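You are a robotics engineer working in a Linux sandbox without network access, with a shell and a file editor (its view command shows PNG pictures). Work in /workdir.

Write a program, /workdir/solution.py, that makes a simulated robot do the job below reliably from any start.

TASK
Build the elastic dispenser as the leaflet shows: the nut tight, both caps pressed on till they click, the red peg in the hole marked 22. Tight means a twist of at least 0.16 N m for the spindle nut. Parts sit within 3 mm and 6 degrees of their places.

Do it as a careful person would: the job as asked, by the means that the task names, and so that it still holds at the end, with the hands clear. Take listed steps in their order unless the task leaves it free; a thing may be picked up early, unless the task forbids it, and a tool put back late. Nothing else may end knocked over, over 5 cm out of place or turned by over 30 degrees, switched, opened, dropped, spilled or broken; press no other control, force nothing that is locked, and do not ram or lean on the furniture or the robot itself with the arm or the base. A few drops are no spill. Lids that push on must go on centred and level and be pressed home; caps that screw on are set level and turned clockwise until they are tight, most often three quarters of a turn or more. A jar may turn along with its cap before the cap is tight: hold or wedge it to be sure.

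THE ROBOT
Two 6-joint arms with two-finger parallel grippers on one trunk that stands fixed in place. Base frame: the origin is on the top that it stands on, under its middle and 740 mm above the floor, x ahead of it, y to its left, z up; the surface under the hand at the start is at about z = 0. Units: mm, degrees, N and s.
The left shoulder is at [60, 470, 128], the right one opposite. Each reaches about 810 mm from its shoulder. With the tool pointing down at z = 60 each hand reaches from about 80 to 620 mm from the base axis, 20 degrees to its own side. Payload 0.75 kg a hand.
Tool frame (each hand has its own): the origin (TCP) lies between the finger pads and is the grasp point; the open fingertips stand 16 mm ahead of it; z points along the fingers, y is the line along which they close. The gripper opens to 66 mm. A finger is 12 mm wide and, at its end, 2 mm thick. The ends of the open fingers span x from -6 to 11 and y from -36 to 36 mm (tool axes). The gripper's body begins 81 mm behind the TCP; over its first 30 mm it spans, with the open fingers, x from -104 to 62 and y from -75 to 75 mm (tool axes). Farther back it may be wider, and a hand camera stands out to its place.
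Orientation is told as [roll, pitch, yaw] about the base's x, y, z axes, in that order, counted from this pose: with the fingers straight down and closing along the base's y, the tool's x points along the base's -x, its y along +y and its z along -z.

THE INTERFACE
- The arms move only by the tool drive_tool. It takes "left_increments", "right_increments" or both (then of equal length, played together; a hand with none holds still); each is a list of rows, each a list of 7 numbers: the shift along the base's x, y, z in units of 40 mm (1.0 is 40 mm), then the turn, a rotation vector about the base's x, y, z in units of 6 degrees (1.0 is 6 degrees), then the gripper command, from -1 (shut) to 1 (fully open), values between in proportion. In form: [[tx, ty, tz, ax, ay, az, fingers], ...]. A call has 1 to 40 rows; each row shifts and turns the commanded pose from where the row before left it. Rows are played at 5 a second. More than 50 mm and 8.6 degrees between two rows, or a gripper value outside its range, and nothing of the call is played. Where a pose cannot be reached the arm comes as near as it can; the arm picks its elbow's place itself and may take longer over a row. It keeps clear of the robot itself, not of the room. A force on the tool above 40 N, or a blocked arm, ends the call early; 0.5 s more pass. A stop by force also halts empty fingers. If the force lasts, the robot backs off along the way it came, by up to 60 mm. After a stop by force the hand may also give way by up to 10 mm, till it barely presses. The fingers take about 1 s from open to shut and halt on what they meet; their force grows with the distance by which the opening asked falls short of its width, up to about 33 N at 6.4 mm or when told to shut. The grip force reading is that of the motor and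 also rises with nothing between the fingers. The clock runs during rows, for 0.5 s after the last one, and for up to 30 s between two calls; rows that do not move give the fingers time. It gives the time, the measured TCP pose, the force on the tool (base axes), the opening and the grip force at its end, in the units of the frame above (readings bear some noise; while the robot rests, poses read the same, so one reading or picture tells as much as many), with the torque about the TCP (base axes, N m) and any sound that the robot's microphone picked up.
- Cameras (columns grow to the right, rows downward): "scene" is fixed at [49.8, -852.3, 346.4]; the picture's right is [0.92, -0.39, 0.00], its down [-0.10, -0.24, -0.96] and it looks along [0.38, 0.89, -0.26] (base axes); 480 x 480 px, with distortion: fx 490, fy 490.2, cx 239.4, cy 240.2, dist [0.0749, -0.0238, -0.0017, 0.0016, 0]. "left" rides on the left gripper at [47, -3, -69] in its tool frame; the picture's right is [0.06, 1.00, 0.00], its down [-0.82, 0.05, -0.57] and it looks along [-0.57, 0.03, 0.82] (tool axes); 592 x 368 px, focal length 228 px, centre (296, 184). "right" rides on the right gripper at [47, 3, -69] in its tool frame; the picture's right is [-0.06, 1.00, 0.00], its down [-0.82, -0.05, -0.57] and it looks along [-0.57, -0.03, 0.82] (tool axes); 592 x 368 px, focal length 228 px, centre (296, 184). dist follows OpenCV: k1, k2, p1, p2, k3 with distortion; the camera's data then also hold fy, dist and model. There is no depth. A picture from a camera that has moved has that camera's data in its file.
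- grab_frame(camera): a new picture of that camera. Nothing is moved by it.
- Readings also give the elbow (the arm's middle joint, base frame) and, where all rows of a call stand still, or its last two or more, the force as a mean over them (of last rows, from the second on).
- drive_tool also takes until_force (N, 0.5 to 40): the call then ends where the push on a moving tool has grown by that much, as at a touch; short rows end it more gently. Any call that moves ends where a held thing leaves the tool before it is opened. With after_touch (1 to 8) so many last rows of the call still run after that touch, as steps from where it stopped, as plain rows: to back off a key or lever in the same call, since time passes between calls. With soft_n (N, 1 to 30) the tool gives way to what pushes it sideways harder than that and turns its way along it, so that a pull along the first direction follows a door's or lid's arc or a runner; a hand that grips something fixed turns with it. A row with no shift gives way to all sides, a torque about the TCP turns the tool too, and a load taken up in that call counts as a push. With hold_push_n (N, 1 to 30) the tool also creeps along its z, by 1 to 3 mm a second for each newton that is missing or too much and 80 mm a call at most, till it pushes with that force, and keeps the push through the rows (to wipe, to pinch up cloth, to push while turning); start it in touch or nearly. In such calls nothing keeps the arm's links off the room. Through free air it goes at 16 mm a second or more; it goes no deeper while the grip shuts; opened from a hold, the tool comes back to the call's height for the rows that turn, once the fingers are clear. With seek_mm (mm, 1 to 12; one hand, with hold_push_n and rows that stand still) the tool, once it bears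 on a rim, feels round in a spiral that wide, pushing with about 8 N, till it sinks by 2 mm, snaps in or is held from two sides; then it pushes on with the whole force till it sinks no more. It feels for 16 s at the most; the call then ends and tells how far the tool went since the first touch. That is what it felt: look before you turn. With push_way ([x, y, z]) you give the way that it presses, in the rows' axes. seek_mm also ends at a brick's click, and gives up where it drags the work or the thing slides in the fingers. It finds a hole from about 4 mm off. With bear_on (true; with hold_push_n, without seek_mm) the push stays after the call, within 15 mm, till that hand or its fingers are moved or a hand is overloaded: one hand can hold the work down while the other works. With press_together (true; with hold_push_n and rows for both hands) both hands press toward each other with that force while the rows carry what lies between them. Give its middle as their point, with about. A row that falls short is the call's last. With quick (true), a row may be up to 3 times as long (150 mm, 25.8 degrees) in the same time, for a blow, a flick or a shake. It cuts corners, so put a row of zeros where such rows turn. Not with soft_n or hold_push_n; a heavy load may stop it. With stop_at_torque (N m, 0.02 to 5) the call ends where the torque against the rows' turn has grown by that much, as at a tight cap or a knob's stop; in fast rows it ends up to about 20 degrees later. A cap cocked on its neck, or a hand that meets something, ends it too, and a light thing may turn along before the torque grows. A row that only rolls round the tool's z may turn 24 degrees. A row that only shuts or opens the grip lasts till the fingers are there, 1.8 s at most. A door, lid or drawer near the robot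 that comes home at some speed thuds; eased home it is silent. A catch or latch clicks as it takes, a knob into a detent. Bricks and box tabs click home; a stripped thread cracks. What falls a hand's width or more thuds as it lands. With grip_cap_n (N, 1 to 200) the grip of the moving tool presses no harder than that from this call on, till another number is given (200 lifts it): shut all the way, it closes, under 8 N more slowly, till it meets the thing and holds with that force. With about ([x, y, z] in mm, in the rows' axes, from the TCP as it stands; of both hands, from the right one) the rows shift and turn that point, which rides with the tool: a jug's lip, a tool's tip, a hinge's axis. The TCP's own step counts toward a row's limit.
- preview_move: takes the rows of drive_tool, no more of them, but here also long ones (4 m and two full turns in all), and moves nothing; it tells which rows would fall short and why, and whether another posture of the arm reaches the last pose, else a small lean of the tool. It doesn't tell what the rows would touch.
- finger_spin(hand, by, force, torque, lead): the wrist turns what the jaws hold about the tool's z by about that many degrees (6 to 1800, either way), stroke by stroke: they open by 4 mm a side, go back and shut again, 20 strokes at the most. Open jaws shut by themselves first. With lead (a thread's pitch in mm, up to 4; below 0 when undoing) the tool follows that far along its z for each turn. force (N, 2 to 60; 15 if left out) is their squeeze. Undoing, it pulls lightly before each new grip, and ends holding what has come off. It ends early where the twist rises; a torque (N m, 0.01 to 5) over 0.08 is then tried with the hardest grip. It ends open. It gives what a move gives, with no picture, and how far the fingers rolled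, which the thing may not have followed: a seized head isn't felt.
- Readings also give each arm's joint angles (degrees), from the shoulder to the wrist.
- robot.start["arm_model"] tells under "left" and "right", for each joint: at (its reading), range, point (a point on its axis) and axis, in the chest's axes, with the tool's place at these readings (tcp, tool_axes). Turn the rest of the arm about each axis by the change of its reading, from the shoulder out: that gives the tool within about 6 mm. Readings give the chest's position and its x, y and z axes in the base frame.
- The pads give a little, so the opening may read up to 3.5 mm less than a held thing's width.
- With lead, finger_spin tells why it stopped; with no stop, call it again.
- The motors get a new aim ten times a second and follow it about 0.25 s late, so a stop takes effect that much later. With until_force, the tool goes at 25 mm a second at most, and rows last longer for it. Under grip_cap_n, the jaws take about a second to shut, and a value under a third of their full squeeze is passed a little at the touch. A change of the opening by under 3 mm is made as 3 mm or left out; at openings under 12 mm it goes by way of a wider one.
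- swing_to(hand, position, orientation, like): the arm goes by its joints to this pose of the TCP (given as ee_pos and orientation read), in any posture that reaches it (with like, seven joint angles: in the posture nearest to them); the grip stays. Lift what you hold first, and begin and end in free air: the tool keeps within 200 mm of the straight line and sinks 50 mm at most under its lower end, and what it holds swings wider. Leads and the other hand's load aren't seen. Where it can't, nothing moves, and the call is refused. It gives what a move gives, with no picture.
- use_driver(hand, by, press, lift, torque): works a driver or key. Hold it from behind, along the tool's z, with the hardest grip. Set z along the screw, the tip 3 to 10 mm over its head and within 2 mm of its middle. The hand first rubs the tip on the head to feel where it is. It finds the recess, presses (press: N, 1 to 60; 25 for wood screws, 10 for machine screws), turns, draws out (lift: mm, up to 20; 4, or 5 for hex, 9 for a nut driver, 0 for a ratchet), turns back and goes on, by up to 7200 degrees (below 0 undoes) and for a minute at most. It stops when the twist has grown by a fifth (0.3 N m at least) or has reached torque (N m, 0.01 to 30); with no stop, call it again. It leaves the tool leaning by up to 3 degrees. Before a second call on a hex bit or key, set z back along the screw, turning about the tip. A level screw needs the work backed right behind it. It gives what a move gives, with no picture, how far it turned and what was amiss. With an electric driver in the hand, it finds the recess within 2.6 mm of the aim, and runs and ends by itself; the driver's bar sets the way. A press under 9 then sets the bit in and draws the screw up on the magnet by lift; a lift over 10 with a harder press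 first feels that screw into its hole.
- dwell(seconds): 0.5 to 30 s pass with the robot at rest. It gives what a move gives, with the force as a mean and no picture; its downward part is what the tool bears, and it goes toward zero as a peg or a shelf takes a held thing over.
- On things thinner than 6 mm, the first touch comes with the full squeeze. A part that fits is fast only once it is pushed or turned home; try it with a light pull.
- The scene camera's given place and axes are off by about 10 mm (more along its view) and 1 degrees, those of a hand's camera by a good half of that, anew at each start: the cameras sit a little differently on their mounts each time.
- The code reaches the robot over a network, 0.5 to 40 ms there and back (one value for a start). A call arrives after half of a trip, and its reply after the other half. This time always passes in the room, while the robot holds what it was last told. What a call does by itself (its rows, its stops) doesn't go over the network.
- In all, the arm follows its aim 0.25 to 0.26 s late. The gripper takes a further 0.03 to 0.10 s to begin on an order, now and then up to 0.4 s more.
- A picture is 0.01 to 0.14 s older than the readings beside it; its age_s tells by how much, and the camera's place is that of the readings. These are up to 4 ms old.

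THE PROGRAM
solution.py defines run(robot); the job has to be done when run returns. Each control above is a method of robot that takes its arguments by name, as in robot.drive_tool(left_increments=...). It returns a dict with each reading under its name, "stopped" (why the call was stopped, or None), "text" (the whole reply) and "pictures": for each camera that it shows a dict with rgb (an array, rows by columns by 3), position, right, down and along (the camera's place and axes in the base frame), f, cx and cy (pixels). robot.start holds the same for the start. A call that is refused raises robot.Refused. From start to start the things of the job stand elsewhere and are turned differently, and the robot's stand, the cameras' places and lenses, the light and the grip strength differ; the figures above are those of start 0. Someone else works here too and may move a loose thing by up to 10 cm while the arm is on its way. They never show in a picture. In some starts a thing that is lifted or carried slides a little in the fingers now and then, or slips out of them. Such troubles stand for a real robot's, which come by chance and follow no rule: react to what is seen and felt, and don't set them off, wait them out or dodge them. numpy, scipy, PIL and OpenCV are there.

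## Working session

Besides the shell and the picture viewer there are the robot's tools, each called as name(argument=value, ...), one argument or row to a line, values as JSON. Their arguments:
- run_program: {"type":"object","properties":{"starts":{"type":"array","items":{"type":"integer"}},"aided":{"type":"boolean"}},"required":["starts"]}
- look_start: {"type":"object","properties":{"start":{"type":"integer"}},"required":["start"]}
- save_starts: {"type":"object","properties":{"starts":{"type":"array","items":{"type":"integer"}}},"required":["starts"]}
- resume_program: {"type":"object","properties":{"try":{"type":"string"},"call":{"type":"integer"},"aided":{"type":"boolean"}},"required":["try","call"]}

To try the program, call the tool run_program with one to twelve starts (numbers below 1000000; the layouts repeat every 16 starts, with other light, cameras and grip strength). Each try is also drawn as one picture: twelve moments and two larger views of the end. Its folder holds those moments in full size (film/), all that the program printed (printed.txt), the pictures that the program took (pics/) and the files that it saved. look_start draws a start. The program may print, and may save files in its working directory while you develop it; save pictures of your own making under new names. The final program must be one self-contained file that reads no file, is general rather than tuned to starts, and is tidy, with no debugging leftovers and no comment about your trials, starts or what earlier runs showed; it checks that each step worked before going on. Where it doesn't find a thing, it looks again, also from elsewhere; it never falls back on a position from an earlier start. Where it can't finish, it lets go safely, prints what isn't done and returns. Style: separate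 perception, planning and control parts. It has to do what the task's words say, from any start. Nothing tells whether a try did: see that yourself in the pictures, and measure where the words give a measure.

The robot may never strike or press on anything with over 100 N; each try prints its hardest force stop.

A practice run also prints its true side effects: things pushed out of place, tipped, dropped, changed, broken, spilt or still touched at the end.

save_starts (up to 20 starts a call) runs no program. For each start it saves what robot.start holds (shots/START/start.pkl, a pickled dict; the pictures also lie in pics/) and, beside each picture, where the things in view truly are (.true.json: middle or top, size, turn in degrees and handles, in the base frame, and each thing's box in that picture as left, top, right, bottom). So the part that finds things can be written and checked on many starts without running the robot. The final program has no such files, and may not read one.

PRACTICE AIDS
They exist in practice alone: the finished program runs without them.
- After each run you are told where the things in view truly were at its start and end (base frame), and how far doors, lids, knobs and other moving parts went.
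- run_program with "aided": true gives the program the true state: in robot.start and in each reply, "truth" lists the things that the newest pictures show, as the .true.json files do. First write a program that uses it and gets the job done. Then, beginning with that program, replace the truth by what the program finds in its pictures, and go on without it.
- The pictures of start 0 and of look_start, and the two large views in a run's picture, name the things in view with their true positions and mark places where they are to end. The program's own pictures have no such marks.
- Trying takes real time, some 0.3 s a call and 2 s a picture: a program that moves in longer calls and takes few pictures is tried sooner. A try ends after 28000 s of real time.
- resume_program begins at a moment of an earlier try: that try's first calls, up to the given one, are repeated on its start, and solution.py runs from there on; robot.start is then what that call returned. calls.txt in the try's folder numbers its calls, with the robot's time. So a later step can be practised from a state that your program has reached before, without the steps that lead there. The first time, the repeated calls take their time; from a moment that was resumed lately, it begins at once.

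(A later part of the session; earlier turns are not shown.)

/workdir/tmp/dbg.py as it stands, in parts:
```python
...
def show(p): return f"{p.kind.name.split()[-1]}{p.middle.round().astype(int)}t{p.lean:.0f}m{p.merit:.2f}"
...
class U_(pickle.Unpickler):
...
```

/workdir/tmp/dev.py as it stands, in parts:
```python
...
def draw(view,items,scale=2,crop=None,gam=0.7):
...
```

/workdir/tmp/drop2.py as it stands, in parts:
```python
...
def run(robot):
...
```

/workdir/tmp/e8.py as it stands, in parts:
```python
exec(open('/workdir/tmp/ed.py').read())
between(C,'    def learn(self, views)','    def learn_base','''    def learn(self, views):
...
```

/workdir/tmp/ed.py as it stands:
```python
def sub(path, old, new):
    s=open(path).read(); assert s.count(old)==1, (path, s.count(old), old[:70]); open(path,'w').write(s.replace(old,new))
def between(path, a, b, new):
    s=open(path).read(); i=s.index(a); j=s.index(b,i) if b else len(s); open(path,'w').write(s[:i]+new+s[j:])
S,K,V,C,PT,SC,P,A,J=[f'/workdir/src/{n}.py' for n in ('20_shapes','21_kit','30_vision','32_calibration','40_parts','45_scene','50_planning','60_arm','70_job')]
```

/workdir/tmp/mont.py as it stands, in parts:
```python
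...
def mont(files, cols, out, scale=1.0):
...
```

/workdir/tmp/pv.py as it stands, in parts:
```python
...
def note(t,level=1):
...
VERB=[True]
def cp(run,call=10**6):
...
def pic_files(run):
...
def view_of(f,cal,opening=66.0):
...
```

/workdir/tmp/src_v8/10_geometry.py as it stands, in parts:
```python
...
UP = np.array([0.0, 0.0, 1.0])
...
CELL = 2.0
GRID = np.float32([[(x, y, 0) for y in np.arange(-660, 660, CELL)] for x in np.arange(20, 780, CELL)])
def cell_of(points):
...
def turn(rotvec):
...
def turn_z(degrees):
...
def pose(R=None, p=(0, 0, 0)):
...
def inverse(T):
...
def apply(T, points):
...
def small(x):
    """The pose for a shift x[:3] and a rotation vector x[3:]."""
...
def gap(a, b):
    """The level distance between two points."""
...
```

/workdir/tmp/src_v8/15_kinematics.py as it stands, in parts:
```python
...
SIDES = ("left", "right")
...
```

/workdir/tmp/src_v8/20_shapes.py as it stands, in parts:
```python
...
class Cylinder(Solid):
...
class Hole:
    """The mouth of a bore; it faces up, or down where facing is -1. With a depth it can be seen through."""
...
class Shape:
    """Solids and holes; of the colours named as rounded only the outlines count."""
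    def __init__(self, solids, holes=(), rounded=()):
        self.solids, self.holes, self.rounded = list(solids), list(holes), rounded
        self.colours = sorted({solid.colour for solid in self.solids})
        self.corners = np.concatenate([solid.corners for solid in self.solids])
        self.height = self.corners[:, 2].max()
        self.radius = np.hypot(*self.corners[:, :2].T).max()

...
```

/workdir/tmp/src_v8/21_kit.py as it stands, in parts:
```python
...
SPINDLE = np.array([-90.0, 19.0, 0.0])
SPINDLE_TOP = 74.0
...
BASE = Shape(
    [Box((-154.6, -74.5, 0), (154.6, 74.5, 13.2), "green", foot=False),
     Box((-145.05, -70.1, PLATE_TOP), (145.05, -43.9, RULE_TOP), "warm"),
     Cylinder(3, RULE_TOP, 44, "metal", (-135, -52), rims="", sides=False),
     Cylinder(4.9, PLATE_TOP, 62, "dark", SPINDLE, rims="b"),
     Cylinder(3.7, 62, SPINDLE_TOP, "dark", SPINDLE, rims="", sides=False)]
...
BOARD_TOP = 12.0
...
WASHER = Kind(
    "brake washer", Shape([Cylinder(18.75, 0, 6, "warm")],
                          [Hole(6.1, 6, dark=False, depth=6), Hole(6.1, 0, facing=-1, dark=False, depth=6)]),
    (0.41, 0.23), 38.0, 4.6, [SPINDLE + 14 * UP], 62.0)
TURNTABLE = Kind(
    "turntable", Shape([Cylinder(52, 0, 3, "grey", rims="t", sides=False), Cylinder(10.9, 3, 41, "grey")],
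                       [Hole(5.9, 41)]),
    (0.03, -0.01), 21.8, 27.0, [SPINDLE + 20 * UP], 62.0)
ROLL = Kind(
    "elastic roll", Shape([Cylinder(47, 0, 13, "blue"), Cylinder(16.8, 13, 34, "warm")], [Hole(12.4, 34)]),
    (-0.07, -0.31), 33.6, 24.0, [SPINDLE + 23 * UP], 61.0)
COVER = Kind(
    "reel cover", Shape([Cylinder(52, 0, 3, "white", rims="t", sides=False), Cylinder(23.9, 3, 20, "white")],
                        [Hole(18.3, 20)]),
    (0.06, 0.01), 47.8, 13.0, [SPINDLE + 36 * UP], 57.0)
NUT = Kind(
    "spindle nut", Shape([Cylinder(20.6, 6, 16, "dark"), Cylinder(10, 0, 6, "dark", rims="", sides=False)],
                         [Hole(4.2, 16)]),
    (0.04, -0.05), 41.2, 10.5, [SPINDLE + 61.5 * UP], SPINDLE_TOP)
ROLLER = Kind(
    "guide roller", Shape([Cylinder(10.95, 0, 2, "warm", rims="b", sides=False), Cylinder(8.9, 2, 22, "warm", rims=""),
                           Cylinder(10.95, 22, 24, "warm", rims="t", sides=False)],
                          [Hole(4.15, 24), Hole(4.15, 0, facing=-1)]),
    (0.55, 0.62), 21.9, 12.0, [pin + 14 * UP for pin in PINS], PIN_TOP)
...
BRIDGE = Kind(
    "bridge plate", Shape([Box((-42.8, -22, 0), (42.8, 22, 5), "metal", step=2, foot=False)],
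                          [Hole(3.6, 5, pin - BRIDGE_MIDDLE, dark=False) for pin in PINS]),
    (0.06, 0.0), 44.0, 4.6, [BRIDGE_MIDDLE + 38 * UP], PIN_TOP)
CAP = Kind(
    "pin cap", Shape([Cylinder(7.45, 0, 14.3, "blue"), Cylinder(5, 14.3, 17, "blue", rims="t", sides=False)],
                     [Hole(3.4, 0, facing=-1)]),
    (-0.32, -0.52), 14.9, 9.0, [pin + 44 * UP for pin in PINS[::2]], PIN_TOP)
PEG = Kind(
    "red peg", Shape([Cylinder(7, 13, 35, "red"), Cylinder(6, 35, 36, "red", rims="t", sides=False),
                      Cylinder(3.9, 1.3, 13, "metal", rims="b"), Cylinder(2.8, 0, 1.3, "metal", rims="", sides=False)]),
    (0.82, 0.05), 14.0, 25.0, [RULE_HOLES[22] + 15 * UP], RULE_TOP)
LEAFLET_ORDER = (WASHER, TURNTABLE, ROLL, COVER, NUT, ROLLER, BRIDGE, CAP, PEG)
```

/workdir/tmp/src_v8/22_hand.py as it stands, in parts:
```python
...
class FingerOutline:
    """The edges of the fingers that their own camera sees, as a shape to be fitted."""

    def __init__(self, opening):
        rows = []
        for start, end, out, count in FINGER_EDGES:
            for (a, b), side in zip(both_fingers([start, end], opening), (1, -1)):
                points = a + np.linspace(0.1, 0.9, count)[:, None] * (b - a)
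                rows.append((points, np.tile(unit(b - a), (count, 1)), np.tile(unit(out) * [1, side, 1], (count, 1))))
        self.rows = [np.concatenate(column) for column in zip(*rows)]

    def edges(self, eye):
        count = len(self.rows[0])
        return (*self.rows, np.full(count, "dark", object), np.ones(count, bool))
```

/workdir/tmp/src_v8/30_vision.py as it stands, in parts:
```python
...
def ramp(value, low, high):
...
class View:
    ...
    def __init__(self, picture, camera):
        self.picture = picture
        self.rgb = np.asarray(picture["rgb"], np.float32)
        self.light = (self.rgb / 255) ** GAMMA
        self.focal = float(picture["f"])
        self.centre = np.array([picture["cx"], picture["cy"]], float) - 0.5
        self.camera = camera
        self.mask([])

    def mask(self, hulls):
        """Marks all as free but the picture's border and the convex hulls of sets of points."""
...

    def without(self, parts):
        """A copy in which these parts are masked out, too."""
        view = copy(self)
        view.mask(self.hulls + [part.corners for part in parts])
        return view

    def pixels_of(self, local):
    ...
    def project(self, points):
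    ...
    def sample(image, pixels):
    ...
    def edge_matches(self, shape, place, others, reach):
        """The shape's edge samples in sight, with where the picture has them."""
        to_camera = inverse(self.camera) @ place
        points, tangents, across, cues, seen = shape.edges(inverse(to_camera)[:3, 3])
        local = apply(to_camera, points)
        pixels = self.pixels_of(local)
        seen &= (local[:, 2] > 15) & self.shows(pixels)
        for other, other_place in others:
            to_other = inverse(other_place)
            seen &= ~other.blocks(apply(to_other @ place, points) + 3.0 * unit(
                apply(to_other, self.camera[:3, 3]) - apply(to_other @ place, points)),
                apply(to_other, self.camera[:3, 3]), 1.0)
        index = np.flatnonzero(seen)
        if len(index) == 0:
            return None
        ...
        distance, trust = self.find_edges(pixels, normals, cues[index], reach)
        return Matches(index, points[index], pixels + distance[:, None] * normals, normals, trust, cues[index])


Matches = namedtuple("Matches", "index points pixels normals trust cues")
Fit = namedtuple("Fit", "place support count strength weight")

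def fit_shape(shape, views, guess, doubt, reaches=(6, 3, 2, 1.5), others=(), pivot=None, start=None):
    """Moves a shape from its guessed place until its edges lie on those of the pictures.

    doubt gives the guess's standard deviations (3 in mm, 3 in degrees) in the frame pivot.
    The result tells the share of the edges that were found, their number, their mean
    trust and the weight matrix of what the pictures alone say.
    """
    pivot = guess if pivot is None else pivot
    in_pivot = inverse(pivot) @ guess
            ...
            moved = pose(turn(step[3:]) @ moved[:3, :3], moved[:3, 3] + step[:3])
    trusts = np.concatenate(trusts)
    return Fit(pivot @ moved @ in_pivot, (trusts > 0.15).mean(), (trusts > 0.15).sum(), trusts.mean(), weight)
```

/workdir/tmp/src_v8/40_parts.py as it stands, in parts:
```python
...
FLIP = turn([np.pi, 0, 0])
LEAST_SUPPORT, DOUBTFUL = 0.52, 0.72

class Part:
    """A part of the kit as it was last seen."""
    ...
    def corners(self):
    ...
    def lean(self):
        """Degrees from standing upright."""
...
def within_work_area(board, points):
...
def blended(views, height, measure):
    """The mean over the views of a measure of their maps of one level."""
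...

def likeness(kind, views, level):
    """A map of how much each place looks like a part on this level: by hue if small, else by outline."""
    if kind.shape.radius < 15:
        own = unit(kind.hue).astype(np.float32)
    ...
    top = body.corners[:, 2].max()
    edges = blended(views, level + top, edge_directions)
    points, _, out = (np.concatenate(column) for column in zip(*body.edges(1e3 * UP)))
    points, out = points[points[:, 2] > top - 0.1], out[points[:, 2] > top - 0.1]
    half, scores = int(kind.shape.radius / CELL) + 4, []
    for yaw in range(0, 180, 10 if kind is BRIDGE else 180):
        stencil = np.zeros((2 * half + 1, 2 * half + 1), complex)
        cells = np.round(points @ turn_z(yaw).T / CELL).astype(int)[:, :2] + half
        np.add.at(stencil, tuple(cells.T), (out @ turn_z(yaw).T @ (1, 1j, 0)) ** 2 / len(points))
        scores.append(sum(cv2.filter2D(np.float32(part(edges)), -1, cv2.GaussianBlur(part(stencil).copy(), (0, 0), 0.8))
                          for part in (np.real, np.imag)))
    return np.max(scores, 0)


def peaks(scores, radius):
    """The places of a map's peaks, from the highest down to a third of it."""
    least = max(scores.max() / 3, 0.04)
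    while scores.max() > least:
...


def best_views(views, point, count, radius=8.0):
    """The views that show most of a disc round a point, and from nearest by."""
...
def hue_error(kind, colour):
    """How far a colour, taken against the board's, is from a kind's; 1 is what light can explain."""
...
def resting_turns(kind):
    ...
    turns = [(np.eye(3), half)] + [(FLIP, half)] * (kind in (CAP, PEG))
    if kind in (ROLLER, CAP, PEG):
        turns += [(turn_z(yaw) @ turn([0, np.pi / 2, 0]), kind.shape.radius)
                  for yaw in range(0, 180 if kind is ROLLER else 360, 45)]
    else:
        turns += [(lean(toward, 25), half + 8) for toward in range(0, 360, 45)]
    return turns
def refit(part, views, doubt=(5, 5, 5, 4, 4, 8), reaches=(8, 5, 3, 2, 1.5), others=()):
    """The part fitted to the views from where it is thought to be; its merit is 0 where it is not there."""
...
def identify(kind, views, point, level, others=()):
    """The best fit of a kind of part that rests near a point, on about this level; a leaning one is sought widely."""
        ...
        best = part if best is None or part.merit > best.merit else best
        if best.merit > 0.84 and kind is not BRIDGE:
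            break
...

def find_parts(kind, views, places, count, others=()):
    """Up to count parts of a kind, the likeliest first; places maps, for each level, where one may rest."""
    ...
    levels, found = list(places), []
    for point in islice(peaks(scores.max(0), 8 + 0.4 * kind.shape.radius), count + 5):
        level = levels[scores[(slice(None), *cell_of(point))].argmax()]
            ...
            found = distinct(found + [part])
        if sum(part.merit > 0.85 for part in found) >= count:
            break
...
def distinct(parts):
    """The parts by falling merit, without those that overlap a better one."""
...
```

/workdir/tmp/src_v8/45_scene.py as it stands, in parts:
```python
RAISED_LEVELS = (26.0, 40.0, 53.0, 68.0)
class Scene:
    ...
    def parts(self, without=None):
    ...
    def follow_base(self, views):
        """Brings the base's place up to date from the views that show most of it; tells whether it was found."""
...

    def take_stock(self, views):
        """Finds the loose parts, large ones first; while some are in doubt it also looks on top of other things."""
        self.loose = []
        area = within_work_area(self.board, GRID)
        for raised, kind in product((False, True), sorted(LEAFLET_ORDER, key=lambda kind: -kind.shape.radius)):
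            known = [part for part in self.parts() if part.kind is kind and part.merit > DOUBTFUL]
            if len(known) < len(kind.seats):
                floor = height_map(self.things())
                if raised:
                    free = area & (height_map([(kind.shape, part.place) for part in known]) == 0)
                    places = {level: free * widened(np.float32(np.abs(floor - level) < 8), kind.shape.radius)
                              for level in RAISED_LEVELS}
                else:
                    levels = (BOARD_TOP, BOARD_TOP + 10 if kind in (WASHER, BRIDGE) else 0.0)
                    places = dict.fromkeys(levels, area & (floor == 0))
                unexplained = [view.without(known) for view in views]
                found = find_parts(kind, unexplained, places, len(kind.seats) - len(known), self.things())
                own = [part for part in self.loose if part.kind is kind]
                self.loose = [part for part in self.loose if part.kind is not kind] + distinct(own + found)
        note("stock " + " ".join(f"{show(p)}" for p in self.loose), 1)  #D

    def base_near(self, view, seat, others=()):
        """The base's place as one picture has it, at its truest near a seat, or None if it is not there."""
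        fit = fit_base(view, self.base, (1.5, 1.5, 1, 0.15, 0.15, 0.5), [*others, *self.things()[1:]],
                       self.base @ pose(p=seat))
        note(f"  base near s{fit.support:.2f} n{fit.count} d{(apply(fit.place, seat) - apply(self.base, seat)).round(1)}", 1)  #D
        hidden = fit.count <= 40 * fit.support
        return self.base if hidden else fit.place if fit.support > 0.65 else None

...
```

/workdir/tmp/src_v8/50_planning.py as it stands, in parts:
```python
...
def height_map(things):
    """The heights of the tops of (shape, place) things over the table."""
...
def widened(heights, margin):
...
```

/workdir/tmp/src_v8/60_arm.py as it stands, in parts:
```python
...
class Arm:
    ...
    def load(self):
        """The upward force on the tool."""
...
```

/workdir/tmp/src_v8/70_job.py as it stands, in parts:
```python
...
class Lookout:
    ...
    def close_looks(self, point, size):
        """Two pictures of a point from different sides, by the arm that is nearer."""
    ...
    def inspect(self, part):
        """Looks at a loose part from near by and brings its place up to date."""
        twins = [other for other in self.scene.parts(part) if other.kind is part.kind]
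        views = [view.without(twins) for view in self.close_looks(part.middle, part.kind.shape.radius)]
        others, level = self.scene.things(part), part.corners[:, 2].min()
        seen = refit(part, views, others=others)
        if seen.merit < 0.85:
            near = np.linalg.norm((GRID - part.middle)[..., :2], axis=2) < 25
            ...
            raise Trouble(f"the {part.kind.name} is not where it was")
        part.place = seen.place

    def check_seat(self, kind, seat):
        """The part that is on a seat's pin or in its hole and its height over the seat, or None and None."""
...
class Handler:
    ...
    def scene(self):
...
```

View /workdir/tmp/m.png

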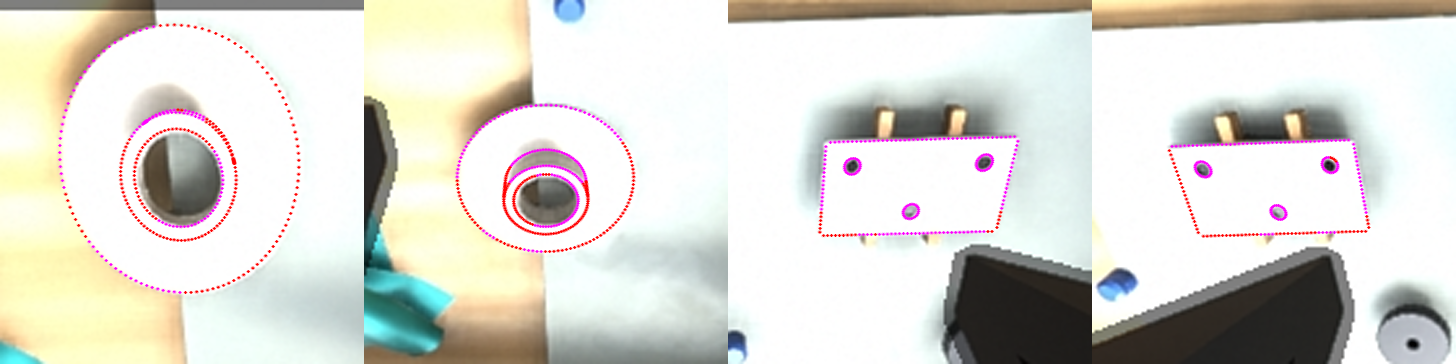

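```bash
cd /workdir && export OMP_NUM_THREADS=1 OPENBLAS_NUM_THREADS=1 && python - <<'E'
exec(open('/workdir/tmp/ed.py').read())
sub(S,"""        self.colours = sorted({solid.colour for solid in self.solids})
""","""        self.colours = sorted({solid.colour for solid in self.solids})
        self.pale = self.solids[0].colour in ("white", "metal")
""")
sub('/workdir/src/22_hand.py','''    """The edges of the fingers that their own camera sees, as a shape to be fitted."""

''','''    """The edges of the fingers that their own camera sees, as a shape to be fitted."""

    pale = False

''')
sub(V,"""        self.focal = float(picture["f"])
""","""        self.glare = ramp(cv2.erode(self.rgb.mean(2), np.ones((5, 5))), 215, 240)
        self.focal = float(picture["f"])
""")
sub(V,'''    def without(self, parts):
        """A copy in which these parts are masked out, too."""
        view = copy(self)
        view.mask(self.hulls + [part.corners for part in parts])
        return view
''','''    def without(self, parts, kind):
        """A copy that leaves out what known parts explain: all of those of this kind, and the edges of large ones."""
        view = copy(self)
        view.mask(self.hulls + [part.corners for part in parts if part.kind is kind])
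        for part in parts:
            if min(part.kind.shape.radius, kind.shape.radius) > SMALL:
                points, *_, seen = part.kind.shape.edges(apply(inverse(part.place), self.camera[:3, 3]))
                for pixel in np.round(self.project(apply(part.place, points[seen]))).astype(int).tolist():
                    cv2.circle(view.free, pixel, 3, 0, -1)
        return view
''')
sub(V,"""        return Matches(index, points[index], pixels + distance[:, None] * normals, normals, trust, cues[index])


Matches = namedtuple("Matches", "index points pixels normals trust cues")
""","""        glare = self.sample(self.glare, pixels[None])[0] * shape.pale
        return Matches(points[index], pixels + distance[:, None] * normals, normals, trust, cues[index], glare)


Matches = namedtuple("Matches", "points pixels normals trust cues glare")
""")
sub(V,"""    The result tells the share of the edges that were found, their number, their mean
    trust and the weight matrix of what the pictures alone say.
""","""    The result tells the share of the edges that were found, their number, their mean
    trust and the weight matrix of what the pictures alone say. Edges of a pale shape that
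    are lost in glare count little against it.
""")
sub(V,"""    trusts = np.concatenate(trusts)
    return Fit(pivot @ moved @ in_pivot, (trusts > 0.15).mean(), (trusts > 0.15).sum(), trusts.mean(), weight)
""","""    trusts = np.concatenate(trusts)
    found = trusts > 0.15
    glare = np.concatenate([[0.0]] + [match.glare for _, match in matched if match is not None])
    support = found.sum() / (len(found) - 0.7 * glare[~found].sum())
    return Fit(pivot @ moved @ in_pivot, support, found.sum(), trusts.mean(), weight)
""")
sub(K,"""LEAFLET_ORDER = (""","""# Parts of a radius under this count as small.
SMALL = 15.0
LEAFLET_ORDER = (""")
sub(PT,"    if kind.shape.radius < 15:","    if kind.shape.radius < SMALL:")
sub(PT,"LEAST_SUPPORT, DOUBTFUL = 0.52, 0.72","LEAST_SUPPORT, DOUBTFUL, SURE = 0.52, 0.72, 0.85")
sub(PT,"0.4 * kind.shape.radius), count + 5):","0.4 * kind.shape.radius), count + 7):")
sub(PT,"part.merit > 0.85 for","part.merit > SURE for")
sub(PT,"best.merit > 0.84 and","best.merit > SURE and")
between(SC,"    def take_stock(self, views):","    def base_near(",'''    def take_stock(self, views):
        """Finds the loose parts: first those that are plain to see, then the rest, also on top of other things."""
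        kinds = sorted(LEAFLET_ORDER, key=lambda kind: -kind.shape.radius)
        self.loose, doubtful = [], []
        for kind in kinds:
            for part in self.seek(kind, views, ()):
                (self.loose if part.merit > SURE else doubtful).append(part)
        for kind in kinds:
            self.loose += self.seek(kind, views, RAISED_LEVELS, [part for part in doubtful if part.kind is kind])
        note("stock " + " ".join(f"{show(p)}" for p in self.loose), 1)  #D

    def seek(self, kind, views, raised_levels, guesses=()):
        """Candidates for the parts of a kind that are still missing, and the guesses that hold up."""
        known = [part for part in self.parts() if part.merit > DOUBTFUL]
        things = [(BASE, self.base)] + [(part.kind.shape, part.place) for part in known]
        twins = [(kind.shape, part.place) for part in known if part.kind is kind]
        if len(twins) >= len(kind.seats):
            return []
        floor, free = height_map(things), within_work_area(self.board, GRID) & (height_map(twins) == 0)
        places = dict.fromkeys((BOARD_TOP, BOARD_TOP + 10 if kind in (WASHER, BRIDGE) else 0.0), free & (floor == 0))
        for level in raised_levels:
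            places[level] = free * widened(np.float32(np.abs(floor - level) < 8), kind.shape.radius)
        views = [view.without(known, kind) for view in views]
        found = find_parts(kind, views, places, len(kind.seats) - len(twins), things)
        found += [refit(part, best_views(views, part.middle, 2, kind.shape.radius), others=things) for part in guesses]
        return distinct([part for part in found if part.merit > 0])

''')
sub(J,"""        twins = [other for other in self.scene.parts(part) if other.kind is part.kind]
        views = [view.without(twins) for view in self.close_looks(part.middle, part.kind.shape.radius)]
""","""        known = [other for other in self.scene.parts(part) if other.merit > DOUBTFUL]
        views = [view.without(known, part.kind) for view in self.close_looks(part.middle, part.kind.shape.radius)]
""")
sub(J,"seen.merit < 0.85:","seen.merit < SURE:")
E
grep -n "\.index" src/*.py | head -3
cat > tmp/t34.py <<'E'
# offline take_stock at the surveys of runs: run[:call,...]; prints the differences from the log
exec(open('/workdir/tmp/pv.py').read()); VERB[0]=False
import re
PP=lambda s:[(m[0],[int(v) for v in m[1].split()],int(m[2]),float(m[3])) for m in re.findall(r'(\w+)\[([^\]]*)\]t(\d+)m([\d.]+)',s)]
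near=lambda p,Q:any(p[0]==q[0] and max(abs(u-v) for u,v in zip(p[1],q[1]))<6 and abs(p[2]-q[2])<8 for q in Q)
for a in sys.argv[1:]:
    run,*cs=a.split(':'); log={int(l.split()[0]):l for l in open(f'/workdir/runs/{run}/dbg.txt') if ' stock ' in l}; pf=pic_files(run)
    for c in (map(int,cs[0].split(',')) if cs else list(log)[:1]):
        fs=sorted(glob.glob(f'/workdir/runs/{run}/cp*.pkl'))[1:]; ok=[f for f in fs if int(f[-8:-4])<=c]
        L=U_(open(ok[-1] if ok else fs[0],'rb')).load()[0].lookout; sc=L.scene
        if c==list(log)[0]: sc.fitted=[]; vs=[view_of(f,L.calibration) for side in SIDES for n,f in [x for x in pf if side in x[1] and x[0]<=c][-6:]]
        else: vs=[view_of(f,L.calibration) for n,f in pf if c-28<n<=c][-12:]
        t=time.time(); sc.follow_base(vs); sc.take_stock(vs); A,B=PP(' '.join(show(p) for p in sc.loose)),PP(log[c])
        print(run[-3:],c,f'{time.time()-t:.0f}s',len(A),len(B),'new',[p for p in A if not near(p,B)],'old',[p for p in B if not near(p,A)],'low',[(p[0],p[3]) for p in A if p[3]<.85],flush=True)
E
(timeout 570 python tmp/t34.py 036_start233:50,92,183 > tmp/a.txt 2>&1 & timeout 570 python tmp/t34.py 036_start233:454,491,602  029_start176:168 > tmp/b.txt 2>&1; wait); cat tmp/a.txt tmp/b.txt | tr -d "',"
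```

```text
233 50 118s 12 12 new [(cover [459 -339 18] 4 0.8) (cap [352 -322 17] 85 0.69)] old [(cover [384 317 34] 15 0.7) (cap [350 -322 23] 1 0.77)] low [(cover 0.8) (cap 0.84) (cap 0.69)]
233 92 123s 13 11 new [(cover [460 -339 19] 1 0.79) (plate [222 -428 13] 1 0.65) (plate [212 -230 39] 5 0.63)] old [(plate [557 -135 58] 1 0.57)] low [(cover 0.79) (plate 0.65) (plate 0.63) (cap 0.7)]
233 183 145s 11 11 new [(cover [459 -339 19] 1 0.81)] old [(cover [390 309 31] 20 0.7)] low [(cover 0.81) (cap 0.84)]
233 454 176s 10 12 new [(plate [260 -235 24] 2 0.81) (cap [352 -322 16] 85 0.66) (cap [313 -340 14] 88 0.62)] old [(cover [364 142 62] 19 0.57) (cap [347 125 55] 90 0.65) (cap [358 -322 -4] 1 0.65) (cap [326 134 80] 2 0.63) (cap [314 -341 1] 0 0.6)] low [(plate 0.81) (plate 0.67) (cap 0.66) (cap 0.62)]
233 491 63s 9 9 new [(cover [459 -339 20] 2 0.84) (cap [358 -322 -4] 1 0.66)] old [(cap [351 -322 21] 1 0.79) (cover [367 141 39] 2 0.73)] low [(cover 0.84) (cap 0.66)]
233 602 114s 9 9 new [(plate [260 -235 25] 2 0.88) (cover [458 460 16] 2 0.39)] old [(cover [364 143 35] 11 0.91) (plate [558 -135 59] 8 0.55)] low [(cover 0.39) (cap 0.79)]
176 168 86s 12 11 new [(turntable [310 204 56] 29 1.09)] old [] low [(turntable 0.47)]
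```

```bash
cd /workdir && export OMP_NUM_THREADS=1 OPENBLAS_NUM_THREADS=1 && cat > tmp/t35.py <<'E'
exec(open('/workdir/tmp/pv.py').read()); VERB[0]=False
run='036_start233'; pf=pic_files(run); ims=[]
for c,kind,pt in ((454,COVER,(459,-338,12)),(602,COVER,(459,-338,12)),(92,BRIDGE,(259,-234,24)),(261,BRIDGE,(259,-234,24)),(261,COVER,(459,-338,12)),(341,COVER,(459,-338,12))):
    L=cp(run,c)[0].lookout if c>100 else U_(open(sorted(glob.glob(f'/workdir/runs/{run}/cp*.pkl'))[1],'rb')).load()[0].lookout; sc=L.scene; sc.loose=[]
    vs=[view_of(f,L.calibration) for n,f in pf if c-28<n<=c][-12:]
    area=within_work_area(sc.board,GRID)&(height_map(sc.things())==0)
    scores=np.array([likeness(kind,vs,l)*area for l in (12,22 if kind is BRIDGE else 0)])
    pk=list(islice(peaks(scores.max(0),8+.4*52),20)); r=[(k,p[:2],scores[(slice(None),*cell_of(p))]) for k,p in enumerate(pk) if gap(p,pt)<30]
    g=pose(turn_z(-91),pt); near=best_views(vs,g[:3,3]+10*UP,2,52); p=refit(Part(kind,g),near,(6,6,8,4,4,20),others=sc.things())
    print(c,kind.name,len(pk),r,show(p),show(identify(kind,near,np.r_[r[0][1],0],(12,22 if kind is BRIDGE else 0)[r[0][2].argmax()],sc.things())) if r else '')
E
python tmp/t35.py
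```

```text
454 reel cover 20 [(0, array([ 458., -338.]), array([0.32, 0.13], dtype=float32))] cover[ 460 -339   18]t1m0.84 cover[ 460 -339   19]t1m0.85
602 reel cover 20 [(9, array([ 458., -338.]), array([0.21, 0.09], dtype=float32))] cover[ 459 -339   19]t1m0.72 cover[ 459 -339   19]t1m0.75
92 bridge plate 20 [(9, array([ 260., -236.]), array([0.23, 0.35], dtype=float32))] plate[ 260 -235   25]t2m0.88 plate[ 260 -235   25]t2m0.88
261 bridge plate 20 [(6, array([ 260., -234.]), array([0.19, 0.33], dtype=float32))] plate[ 260 -235   25]t1m0.83 plate[ 260 -235   25]t1m0.83
261 reel cover 20 [(15, array([ 458., -338.]), array([0.18, 0.08], dtype=float32))] cover[ 459 -340   19]t1m0.67 cover[ 459 -340   19]t1m0.68
341 reel cover 20 [(6, array([ 458., -338.]), array([0.23, 0.09], dtype=float32))] cover[ 459 -339   19]t1m0.80 cover[ 459 -339   19]t1m0.80
```

```bash
cd /workdir && export OMP_NUM_THREADS=1 OPENBLAS_NUM_THREADS=1 && cat > tmp/t36.py <<'E'
exec(open('/workdir/tmp/pv.py').read()); VERB[0]=False
import re
PP=lambda s:{m[0]:[int(v) for v in m[1].split()] for m in re.findall(r'(\w+)\[([^\]]*)\]t(\d+)m([\d.]+)',s)[::-1]}
def like(kind,views,level):
    body=kind.shape.solids[0]; top=body.corners[:,2].max(); edges=blended(views,level+top,edge_directions)
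    hue=blended(views,level+top,lambda c: np.float32(1-ramp(hue_error(kind,c),1.0,2.0)))
    points,_,out=(np.concatenate(column) for column in zip(*body.edges(1e3*UP))); points,out=points[points[:,2]>top-.1],out[points[:,2]>top-.1]
    half=int(kind.shape.radius/CELL)+4; S=[]
    def conv(img,pts,w):
        st=np.zeros((2*half+1,)*2); np.add.at(st,tuple((np.round(pts/CELL).astype(int)[:,:2]+half).T),w/len(pts)); return cv2.filter2D(np.float32(img),-1,cv2.GaussianBlur(st,(0,0),.8))
    for yaw in range(0,180,10 if kind is BRIDGE else 180):
        p=points@turn_z(yaw).T; w=(out@turn_z(yaw).T@(1,1j,0))**2; inner=np.r_[.6*p,.75*p]
        S.append((conv(edges.real,p,w.real)+conv(edges.imag,p,w.imag),conv(np.abs(edges),inner,1),conv(hue,inner,1)))
    S=np.array(S); a,e,h=S[:,0],S[:,1],S[:,2]
    return np.array([a.max(0),(a-.5*e).max(0),(a*h).max(0),(a*h*(1-e)).max(0),(a*h*h*(1-e)**2).max(0)])
for a in sys.argv[1:]:
    run,c=a.split(':'); c=int(c); pf=pic_files(run); log=[l for l in open(f'/workdir/runs/{run}/dbg.txt') if ' stock ' in l]; T=PP(log[0])
    if '233' in run: T.update(cover=(459,-338,0),plate=(259,-234,0))
    L=U_(open(sorted(glob.glob(f'/workdir/runs/{run}/cp*.pkl'))[1],'rb')).load()[0].lookout; sc=L.scene; sc.loose=[]; sc.fitted=[]
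    vs=[view_of(f,L.calibration) for side in SIDES for n,f in [x for x in pf if side in x[1] and x[0]<=c][-6:]]
    area=within_work_area(sc.board,GRID)&(height_map(sc.things())==0); o=[]
    for kind in (TURNTABLE,COVER,BRIDGE,ROLL,NUT,WASHER):
        if c>50 and kind not in (COVER,BRIDGE,NUT): continue
        sc_=np.max([like(kind,vs,l)*area for l in (12,22 if kind in(BRIDGE,WASHER) else 0)],0); pt=T[kind.name.split()[-1]]
        o.append(kind.name.split()[-1][:4]+' '+','.join(str(([k for k,p in enumerate(islice(peaks(s,8+.4*kind.shape.radius),30)) if gap(p,pt)<12]+['X'])[0]) for s in sc_))
    print(run[-3:],c,' | '.join(o),flush=True)
E
(timeout 570 python tmp/t36.py 036_start233:{50,92,261,602} 036_start23{2,5,7,8,9}:50 > tmp/a.txt 2>&1 & timeout 570 python tmp/t36.py 034_start22{0,1,2,3,4,5,6,7,8,9}:50 > tmp/b.txt 2>&1; wait); cat tmp/a.txt tmp/b.txt
```

```text
233 50 turn 0,0,0,0,0 | cove 5,2,1,1,1 | plat 0,2,0,1,4 | roll 0,0,0,0,1 | nut 0,0,0,0,0 | wash 2,1,2,1,1
233 92 cove 2,2,1,1,1 | plat 9,4,1,2,10 | nut 0,0,0,0,0
233 261 cove 15,7,7,6,4 | plat 6,15,2,9,15 | nut 0,0,0,0,0
233 602 cove 9,2,2,2,1 | plat 5,6,0,1,15 | nut 0,0,0,0,0
232 50 turn 0,0,0,0,0 | cove 1,1,1,1,1 | plat 0,0,0,0,0 | roll 0,0,0,0,0 | nut 1,0,1,0,0 | wash 3,2,2,2,1
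235 50 turn 0,0,0,0,0 | cove 1,1,1,1,1 | plat 0,0,0,0,0 | roll 0,0,0,0,0 | nut 1,0,1,0,0 | wash 2,2,2,1,1
237 50 turn 0,0,0,0,0 | cove 1,1,1,1,1 | plat 0,0,0,0,0 | roll 0,0,0,0,0 | nut 1,0,1,0,0 | wash 3,2,3,2,2
238 50 turn 0,0,0,0,0 | cove 1,1,1,1,1 | plat 0,0,0,0,0 | roll 0,0,0,0,0 | nut 0,0,0,0,0 | wash 3,2,3,2,1
239 50 turn 0,0,0,0,0 | cove 1,1,1,1,1 | plat 0,0,0,0,0 | roll 0,0,0,0,0 | nut 1,0,1,0,0 | wash 3,2,3,2,1
220 50 turn 0,0,0,0,0 | cove 1,1,1,1,1 | plat 0,0,0,0,0 | roll 0,0,0,0,1 | nut 0,0,0,0,0 | wash 2,1,2,1,1
221 50 turn 0,0,0,0,0 | cove 1,1,1,1,1 | plat 0,0,0,0,0 | roll 0,0,0,0,0 | nut 0,0,0,0,0 | wash 3,2,3,1,1
222 50 turn 0,0,0,0,0 | cove 1,1,1,1,1 | plat 0,0,0,0,0 | roll 0,0,0,0,0 | nut 0,0,0,0,0 | wash 3,2,3,2,1
223 50 turn 0,0,0,0,0 | cove 2,1,1,1,1 | plat 0,0,0,0,0 | roll 0,0,0,0,0 | nut 0,0,0,0,0 | wash 2,2,2,1,1
224 50 turn 0,0,0,0,0 | cove 1,1,1,1,1 | plat 0,0,0,0,0 | roll 0,0,0,0,0 | nut 0,0,0,0,0 | wash 2,2,2,1,1
225 50 turn 0,0,0,0,0 | cove 1,1,1,1,1 | plat 0,0,0,0,0 | roll 0,0,0,0,1 | nut 0,0,0,0,0 | wash 2,2,2,2,1
226 50 turn 0,0,0,0,0 | cove 1,1,1,1,1 | plat 1,0,0,0,0 | roll 0,0,0,0,1 | nut 1,0,1,0,0 | wash 2,2,2,2,1
227 50 turn 1,1,1,1,0 | cove 0,0,0,0,1 | plat 0,0,0,0,1 | roll 0,0,0,0,1 | nut 0,0,0,0,0 | wash 3,2,3,2,1
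228 50 turn 0,0,0,0,0 | cove 1,1,1,1,1 | plat 0,0,0,0,0 | roll 0,0,0,0,0 | nut 1,0,1,0,0 | wash 1,2,1,1,1
229 50 turn 0,0,0,0,0 | cove 1,1,1,1,1 | plat 0,0,0,0,0 | roll 0,0,0,0,0 | nut 0,0,0,0,0 | wash 2,2,2,1,1
```

```bash
cd /workdir && export OMP_NUM_THREADS=1 OPENBLAS_NUM_THREADS=1 && python - <<'E'
exec(open('/workdir/tmp/ed.py').read())
sub(PT,'''def likeness(kind, views, level):
    """A map of how much each place looks like a part on this level: by hue if small, else by outline."""
''','''def correlated(image, points, weights):
    """For each cell of a map, the mean of the weighted cells at these level offsets from it."""
    cells = np.round(points[:, :2] / CELL).astype(int)
    half = np.abs(cells).max() + 4
    stencil = np.zeros((2 * half + 1, 2 * half + 1))
    np.add.at(stencil, tuple((cells + half).T), weights / len(points))
    return cv2.filter2D(np.float32(image), -1, cv2.GaussianBlur(stencil, (0, 0), 0.8))


def likeness(kind, views, level):
    """A map of how much each place looks like a part on this level: by hue, and if large also by outline."""
''')
between(PT,"    edges = blended(views, level + top, edge_directions)","def peaks(",'''    edges = blended(views, level + top, edge_directions)
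    hue = blended(views, level + top, lambda colours: np.float32(1 - ramp(hue_error(kind, colours), 1, 2)))
    points, _, out = (np.concatenate(column) for column in zip(*body.edges(1e3 * UP)))
    points, out = points[points[:, 2] > top - 0.1], out[points[:, 2] > top - 0.1]
    scores = []
    for yaw in range(0, 180, 10 if kind is BRIDGE else 180):
        rim, ways = points @ turn_z(yaw).T, (out @ turn_z(yaw).T @ (1, 1j, 0)) ** 2
        outline = correlated(edges.real, rim, ways.real) + correlated(edges.imag, rim, ways.imag)
        scores.append(outline * correlated(hue, np.r_[0.6 * rim, 0.75 * rim], 1.0))
    return np.max(scores, 0)


''')
sub(PT,"    least = max(scores.max() / 3, 0.04)","    least = max(scores.max() / 4, 0.04)")
sub(PT,"down to a third of it","down to a quarter of it")
E
cat > tmp/t37.py <<'E'
exec(open('/workdir/tmp/pv.py').read()); VERB[0]=False
import re
N2=NUT._replace(shape=Shape([Cylinder(20.6,6,16,"dark"),Cylinder(10,0,6,"dark",rims="b",sides=False)],[Hole(4.2,16),Hole(4.2,0,facing=-1)]))
cases=[('036_start235',472),('036_start235',587),('036_start235',652),('036_start235',424),('036_start239',479),('036_start239',442)]
for run in sorted(os.path.basename(r) for r in glob.glob('/workdir/runs/03[46]_start2[23]*')):
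    cases+=[(run,int(l.split()[0])) for l in open(f'/workdir/runs/{run}/dbg.txt') if 'inspect nut' in l and run[-3:] not in('235','239')]
ims=[]
for run,c in cases[int(sys.argv[1])::2]:
    L=cp(run,c)[0].lookout; sc=L.scene; vs=[view_of(f,L.calibration) for n,f in pic_files(run) if n<=c][-2:]
    l=[l for l in open(f'/workdir/runs/{run}/dbg.txt') if l.startswith(f'{c} inspect')][0]; mid=np.array(re.search(r'\[(.*)\]',l)[1].split(),float)
    others=[(BASE,sc.base)]+[(p.kind.shape,p.place) for p in sc.parts() if p.kind is not NUT]; o=[]
    for R,dz in ((np.eye(3),0),(FLIP,6)):
        p=refit(Part(N2,pose(R,mid+dz*UP-8*R[:,2])),vs,(6,6,8,4,4,20),others=others); f=fit_shape(N2.shape,vs,p.place,(1,1,1,1,1,1),(1.5,),others); o.append(f'{show(p)} s{f.support:.2f}')
    print(run[-3:],c,*o)
E
(python tmp/t37.py 0 > tmp/a.txt 2>&1 & python tmp/t37.py 1 > tmp/b.txt 2>&1; wait); cat tmp/a.txt tmp/b.txt
```

```text
235 472 nut[365 -37  27]t5m0.89 s0.77 nut[365 -37  33]t177m0.73 s0.68
235 652 nut[373  61  76]t2m0.62 s0.77 nut[373  61  83]t178m0.58 s0.74
239 479 nut[379  65  80]t6m0.00 s0.42 nut[378  65  84]t170m0.00 s0.36
220 243 nut[ 361 -212   19]t0m1.03 s0.89 nut[ 361 -212   25]t178m0.76 s0.62
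221 223 nut[ 339 -228   19]t4m1.09 s0.94 nut[ 339 -228   24]t175m0.78 s0.62
222 294 nut[236   0  19]t4m1.08 s0.94 nut[236   1  25]t176m0.78 s0.66
224 240 nut[ 384 -202   18]t2m1.02 s0.88 nut[ 384 -202   24]t176m0.76 s0.62
225 331 nut[ 358 -172   18]t1m1.07 s0.92 nut[ 358 -172   24]t177m0.82 s0.66
226 225 nut[ 323 -277   17]t1m0.85 s0.82 nut[ 323 -277   22]t176m0.73 s0.54
227 269 nut[240   1  19]t1m1.01 s0.86 nut[240   1  25]t178m0.75 s0.60
228 268 nut[225  -1  19]t5m1.03 s0.87 nut[225   0  25]t175m0.74 s0.59
231 222 nut[ 357 -179   19]t2m1.01 s0.86 nut[ 357 -179   25]t177m0.76 s0.62
232 467 nut[ 333 -263   19]t4m1.02 s0.87 nut[ 333 -263   24]t175m0.78 s0.64
237 426 nut[ 340 -226   18]t4m1.04 s0.90 nut[ 340 -225   24]t179m0.70 s0.61
238 393 nut[ 357 -170   18]t4m1.10 s0.96 nut[ 356 -170   24]t178m0.75 s0.64
238 461 nut[235  -1  19]t3m1.07 s0.93 nut[234   0  25]t176m0.79 s0.65
235 587 nut[373  62  77]t3m0.72 s0.86 nut[374  62  83]t177m0.61 s0.77
235 424 nut[ 339 -272   18]t3m0.95 s0.90 nut[ 339 -272   24]t176m0.79 s0.64
239 442 nut[379  65  79]t5m0.00 s0.40 nut[379  65  86]t175m0.00 s0.35
220 266 nut[236   2  19]t0m1.01 s0.88 nut[236   2  25]t179m0.74 s0.60
222 273 nut[ 358 -170   18]t4m1.09 s0.93 nut[ 358 -170   23]t177m0.82 s0.67
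223 235 nut[ 330 -282   18]t4m1.06 s0.91 nut[ 331 -282   24]t175m0.75 s0.63
224 262 nut[237  -1  19]t3m1.07 s0.93 nut[237   0  25]t176m0.79 s0.64
225 353 nut[237   0  19]t1m1.02 s0.89 nut[237   0  25]t176m0.79 s0.63
227 244 nut[ 328 -301    7]t3m0.98 s0.84 nut[ 328 -301   12]t179m0.73 s0.59
228 245 nut[ 372 -329   18]t4m1.02 s0.86 nut[ 372 -329   24]t175m0.74 s0.60
229 224 nut[ 358 -455    8]t18m1.11 s0.96 nut[ 358 -456   12]t168m0.00 s0.55
232 420 nut[ 331 -255   19]t4m1.01 s0.86 nut[ 332 -255   25]t175m0.75 s0.59
237 379 nut[ 340 -228   18]t3m1.04 s0.89 nut[ 340 -228   24]t176m0.75 s0.63
237 466 nut[ 404 -272   17]t4m1.06 s0.91 nut[ 404 -272   23]t178m0.73 s0.60
238 440 nut[ 358 -171   18]t4m1.10 s0.96 nut[ 358 -171   24]t175m0.82 s0.66
```

```bash
cd /workdir && export OMP_NUM_THREADS=1 OPENBLAS_NUM_THREADS=1 && python - <<'E'
s=open('/workdir/tmp/t37.py').read()
s=s.replace('rims="b",sides=False','rims="",sides=False')
s=s.replace("    print(run[-3:],c,*o)","""    B=Shape([Cylinder(10,0,6,'dark'),Cylinder(15,6,7,'dark',rims='',sides=False)]); b=fit_shape(B,vs,p.place,(.5,.5,1,.5,.5,.5),(2,1.5))
    print(run[-3:],c,*[x.split(']')[1] for x in o],f'boss {b.support:.2f} {b.strength:.2f}')""")
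open('/workdir/tmp/t38.py','w').write(s)
E
(python tmp/t38.py 0 > tmp/a.txt 2>&1 & python tmp/t38.py 1 > tmp/b.txt 2>&1; wait); cat tmp/a.txt tmp/b.txt | sed 's/ s0\./ s./g' | paste - -
```

```text
235 472 t5m0.89 s.77 t178m0.92 s.78 boss 0.28 0.14	235 652 t2m0.62 s.77 t178m0.71 s.86 boss 0.22 0.12
239 479 t6m0.00 s.42 t174m0.00 s.42 boss 0.15 0.09	220 243 t0m1.03 s.89 t178m0.93 s.78 boss 0.00 0.00
221 223 t4m1.09 s.94 t175m0.90 s.78 boss 0.00 0.02	222 294 t4m1.08 s.94 t177m1.00 s.85 boss 0.00 0.00
224 240 t2m1.02 s.88 t176m0.92 s.76 boss 0.00 0.00	225 331 t1m1.07 s.92 t177m0.96 s.83 boss 0.10 0.05
226 225 t1m0.85 s.82 t176m0.88 s.68 boss 0.00 0.00	227 269 t1m1.01 s.86 t178m0.91 s.76 boss 0.02 0.02
228 268 t5m1.03 s.87 t176m0.89 s.75 boss 0.00 0.00	231 222 t2m1.01 s.86 t178m0.88 s.76 boss 0.01 0.01
232 467 t4m1.02 s.87 t175m0.91 s.79 boss 0.00 0.00	237 426 t4m1.04 s.90 t178m0.82 s.77 boss 0.00 0.00
238 393 t4m1.10 s.96 t178m0.95 s.83 boss 0.01 0.00	238 461 t3m1.07 s.93 t176m0.98 s.83 boss 0.00 0.00
235 587 t3m0.72 s.86 t178m0.72 s.90 boss 0.22 0.12	235 424 t3m0.95 s.90 t176m0.97 s.82 boss 0.00 0.00
239 442 t5m0.00 s.40 t175m0.00 s.40 boss 0.12 0.07	220 266 t0m1.01 s.88 t172m0.90 s.76 boss 0.00 0.00
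222 273 t4m1.09 s.93 t176m0.98 s.83 boss 0.00 0.00	223 235 t4m1.06 s.91 t175m0.92 s.79 boss 0.00 0.00
224 262 t3m1.07 s.93 t176m0.96 s.81 boss 0.00 0.00	225 353 t1m1.02 s.89 t173m0.96 s.83 boss 0.01 0.02
227 244 t3m0.98 s.84 t178m0.88 s.73 boss 0.00 0.01	228 245 t4m1.02 s.86 t176m0.89 s.74 boss 0.00 0.00
229 224 t18m1.11 s.96 t166m0.85 s.83 boss 0.00 0.00	232 420 t4m1.01 s.86 t176m0.92 s.77 boss 0.00 0.00
237 379 t3m1.04 s.89 t176m0.89 s.79 boss 0.00 0.00	237 466 t4m1.06 s.91 t178m0.91 s.77 boss 0.00 0.00
238 440 t4m1.10 s.96 t175m0.98 s.84 boss 0.00 0.00	
```

```bash
cd /workdir && export OMP_NUM_THREADS=1 OPENBLAS_NUM_THREADS=1 && python - <<'E'
exec(open('/workdir/tmp/ed.py').read())
sub(K,"""                         [Hole(4.2, 16)]),
    (0.04, -0.05), 41.2, 10.5, [SPINDLE + 61.5 * UP], SPINDLE_TOP)
""","""                         [Hole(4.2, 16), Hole(4.2, 0, facing=-1)]),
    (0.04, -0.05), 41.2, 10.5, [SPINDLE + 61.5 * UP], SPINDLE_TOP)
NUT_BOSS = Shape([Cylinder(10, 0, 6, "dark"), Cylinder(15, 6, 7, "dark", rims="", sides=False)])
""")
sub(PT,"""    if kind in (ROLLER, CAP, PEG):
        turns += [(turn_z(yaw) @ turn([0, np.pi / 2, 0]), kind.shape.radius)
                  for yaw in range(0, 180 if kind is ROLLER else 360, 45)]
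    else:
        turns""","""    if kind in (NUT, ROLLER, CAP, PEG):
        turns += [(turn_z(yaw) @ turn([0, np.pi / 2, 0]), kind.shape.radius)
                  for yaw in range(0, 180 if kind is ROLLER else 360, 45)]
    if kind.shape.radius > SMALL:
        turns""")
sub(PT,"""def find_parts(""",'''def either_way_up(nut, views, others):
    """A lying nut with its boss down or up; the knob looks the same both ways, so bore and boss have to tell."""
    places = sorted((nut.place, nut.place @ pose(FLIP, 22 * UP)), key=lambda place: place[2, 2])
    over, upright = (fit_shape(NUT.shape, views, place, (1, 1, 1, 1, 1, 1), (2, 1.5), others) for place in places)
    boss = fit_shape(NUT_BOSS, views, over.place, (0.5, 0.5, 1, 0.5, 0.5, 0.5), (2, 1.5))
    note(f"  nut over {over.support:.2f} boss {boss.support:.2f} upright {upright.support:.2f}", 1)  #D
    return (over if over.support + boss.support > upright.support + 0.12 else upright).place


def find_parts(''')
sub(J,"""        part.place = seen.place

    def check_seat""","""        part.place = either_way_up(seen, views, others) if part.kind is NUT and abs(seen.lean - 90) > 60 else seen.place

    def check_seat""")
E
cat > tmp/t39.py <<'E'
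exec(open('/workdir/tmp/pv.py').read()); VERB[0]=False
run='036_start239'; ims=[]
for c in (442,479,516):
    L=cp(run,c)[0].lookout; sc=L.scene; vs=[view_of(f,L.calibration) for n,f in pic_files(run) if n<=c][-2:]
    others=[(BASE,sc.base)]+[(p.kind.shape,p.place) for p in sc.parts() if p.kind is not NUT]; best=[]
    for tw,ln,z in product(range(0,360,45),(25,45),(76,86)):
        R=lean(tw,ln); g=pose(R,np.r_[378,64,z]-8*R[:,2]); f=fit_shape(NUT.shape,vs,g,(10,10,10,10,10,20),(16,12,8,5,3,2,1.5),others,pivot=pose(p=apply(g,8*UP))); p=Part(NUT,f.place,f.support)
        best.append((f.support,show(p),int(f.count),tw,ln,z,p))
    best.sort(key=lambda b:-b[0]); print(c,[b[1:-1] for b in best[:5]])
    v=vs[0]; q=v.project(best[0][-1].middle); ims.append(draw(v,[(NUT.shape,best[0][-1].place)]+others[1:],3,(q[0]-55,q[1]-55,110,110)))
mont(ims,3,'/workdir/tmp/m.png')
E
python tmp/t39.py
```

```text
442 [('nut[378  64  84]t44m0.48', 150, 0, 25, 76), ('nut[378  64  84]t44m0.47', 148, 0, 25, 86), ('nut[378  64  84]t44m0.47', 148, 315, 45, 86), ('nut[378  64  84]t44m0.46', 145, 315, 25, 76), ('nut[378  64  84]t45m0.46', 144, 270, 45, 86)]
479 [('nut[378  64  84]t44m0.46', 144, 0, 45, 86), ('nut[378  64  84]t44m0.45', 142, 315, 25, 86), ('nut[378  64  84]t44m0.45', 142, 315, 25, 76), ('nut[378  64  84]t44m0.45', 142, 315, 45, 76), ('nut[378  64  84]t45m0.45', 141, 270, 45, 76)]
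516 [('nut[378  63  84]t44m0.41', 129, 270, 45, 76), ('nut[379  64  82]t41m0.41', 128, 270, 25, 86), ('nut[378  64  83]t44m0.40', 126, 0, 25, 76), ('nut[379  64  76]t9m0.40', 121, 225, 25, 76), ('nut[378  64  84]t44m0.40', 124, 315, 25, 86)]
```

```bash
cd /workdir && for f in $(grep -l "stopped: " runs/02[2-9]*/dbg.txt runs/03[34]*/dbg.txt); do awk -v f=$f '/ width /{w=$1} /== /{k=$3" "$4} /TROUBLE.*stopped/ && !/TEST DROP/{print substr(f,6,12), k, "calls since grip:", $1-w, substr($0,index($0,"stopped:")+9,50)}' $f; done; ls -d runs/02[2-9]* runs/03[34]* | wc -l
```

```text
023_start0/d press pin calls since grip: 105 stopped in row 1 (right hand): the force on the to
023_start0/d press pin calls since grip: 228 stopped in row 1 (right hand): the force on the to
023_start22/ fasten spindle calls since grip: 225 stopped in row 1 (left hand): the held thing left 
023_start22/ press pin calls since grip: 104 stopped in row 1 (right hand): the force on the to
026_start101 bridge plate calls since grip: 2 stopped in row 6 (right hand): the held thing left
026_start102 elastic roll calls since grip: 1 stopped in row 4 (left hand): the held thing left 
026_start130 brake washer calls since grip: 2 stopped in row 4 (left hand): the held thing left 
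027_start129 pin cap calls since grip: 2 stopped in row 28 (right hand): the held thing lef
028_start173 pin cap calls since grip: 2 stopped in row 6 (right hand): the held thing left
028_start174 reel cover calls since grip: 1 stopped in row 6 (left hand): the held thing left 
028_start175 elastic roll calls since grip: 2 stopped in row 6 (left hand): the held thing left 
029_start187 elastic roll calls since grip: 2 stopped in row 6 (left hand): the held thing left 
033_start211 bridge plate calls since grip: 1 stopped in row 5 (right hand): the held thing left
033_start213 bridge plate calls since grip: 2 stopped in row 5 (right hand): the held thing left
034_start220 bridge plate calls since grip: 1 stopped in row 6 (right hand): the held thing left
034_start225 elastic roll calls since grip: 2 stopped in row 15 (left hand): the held thing left
56
```

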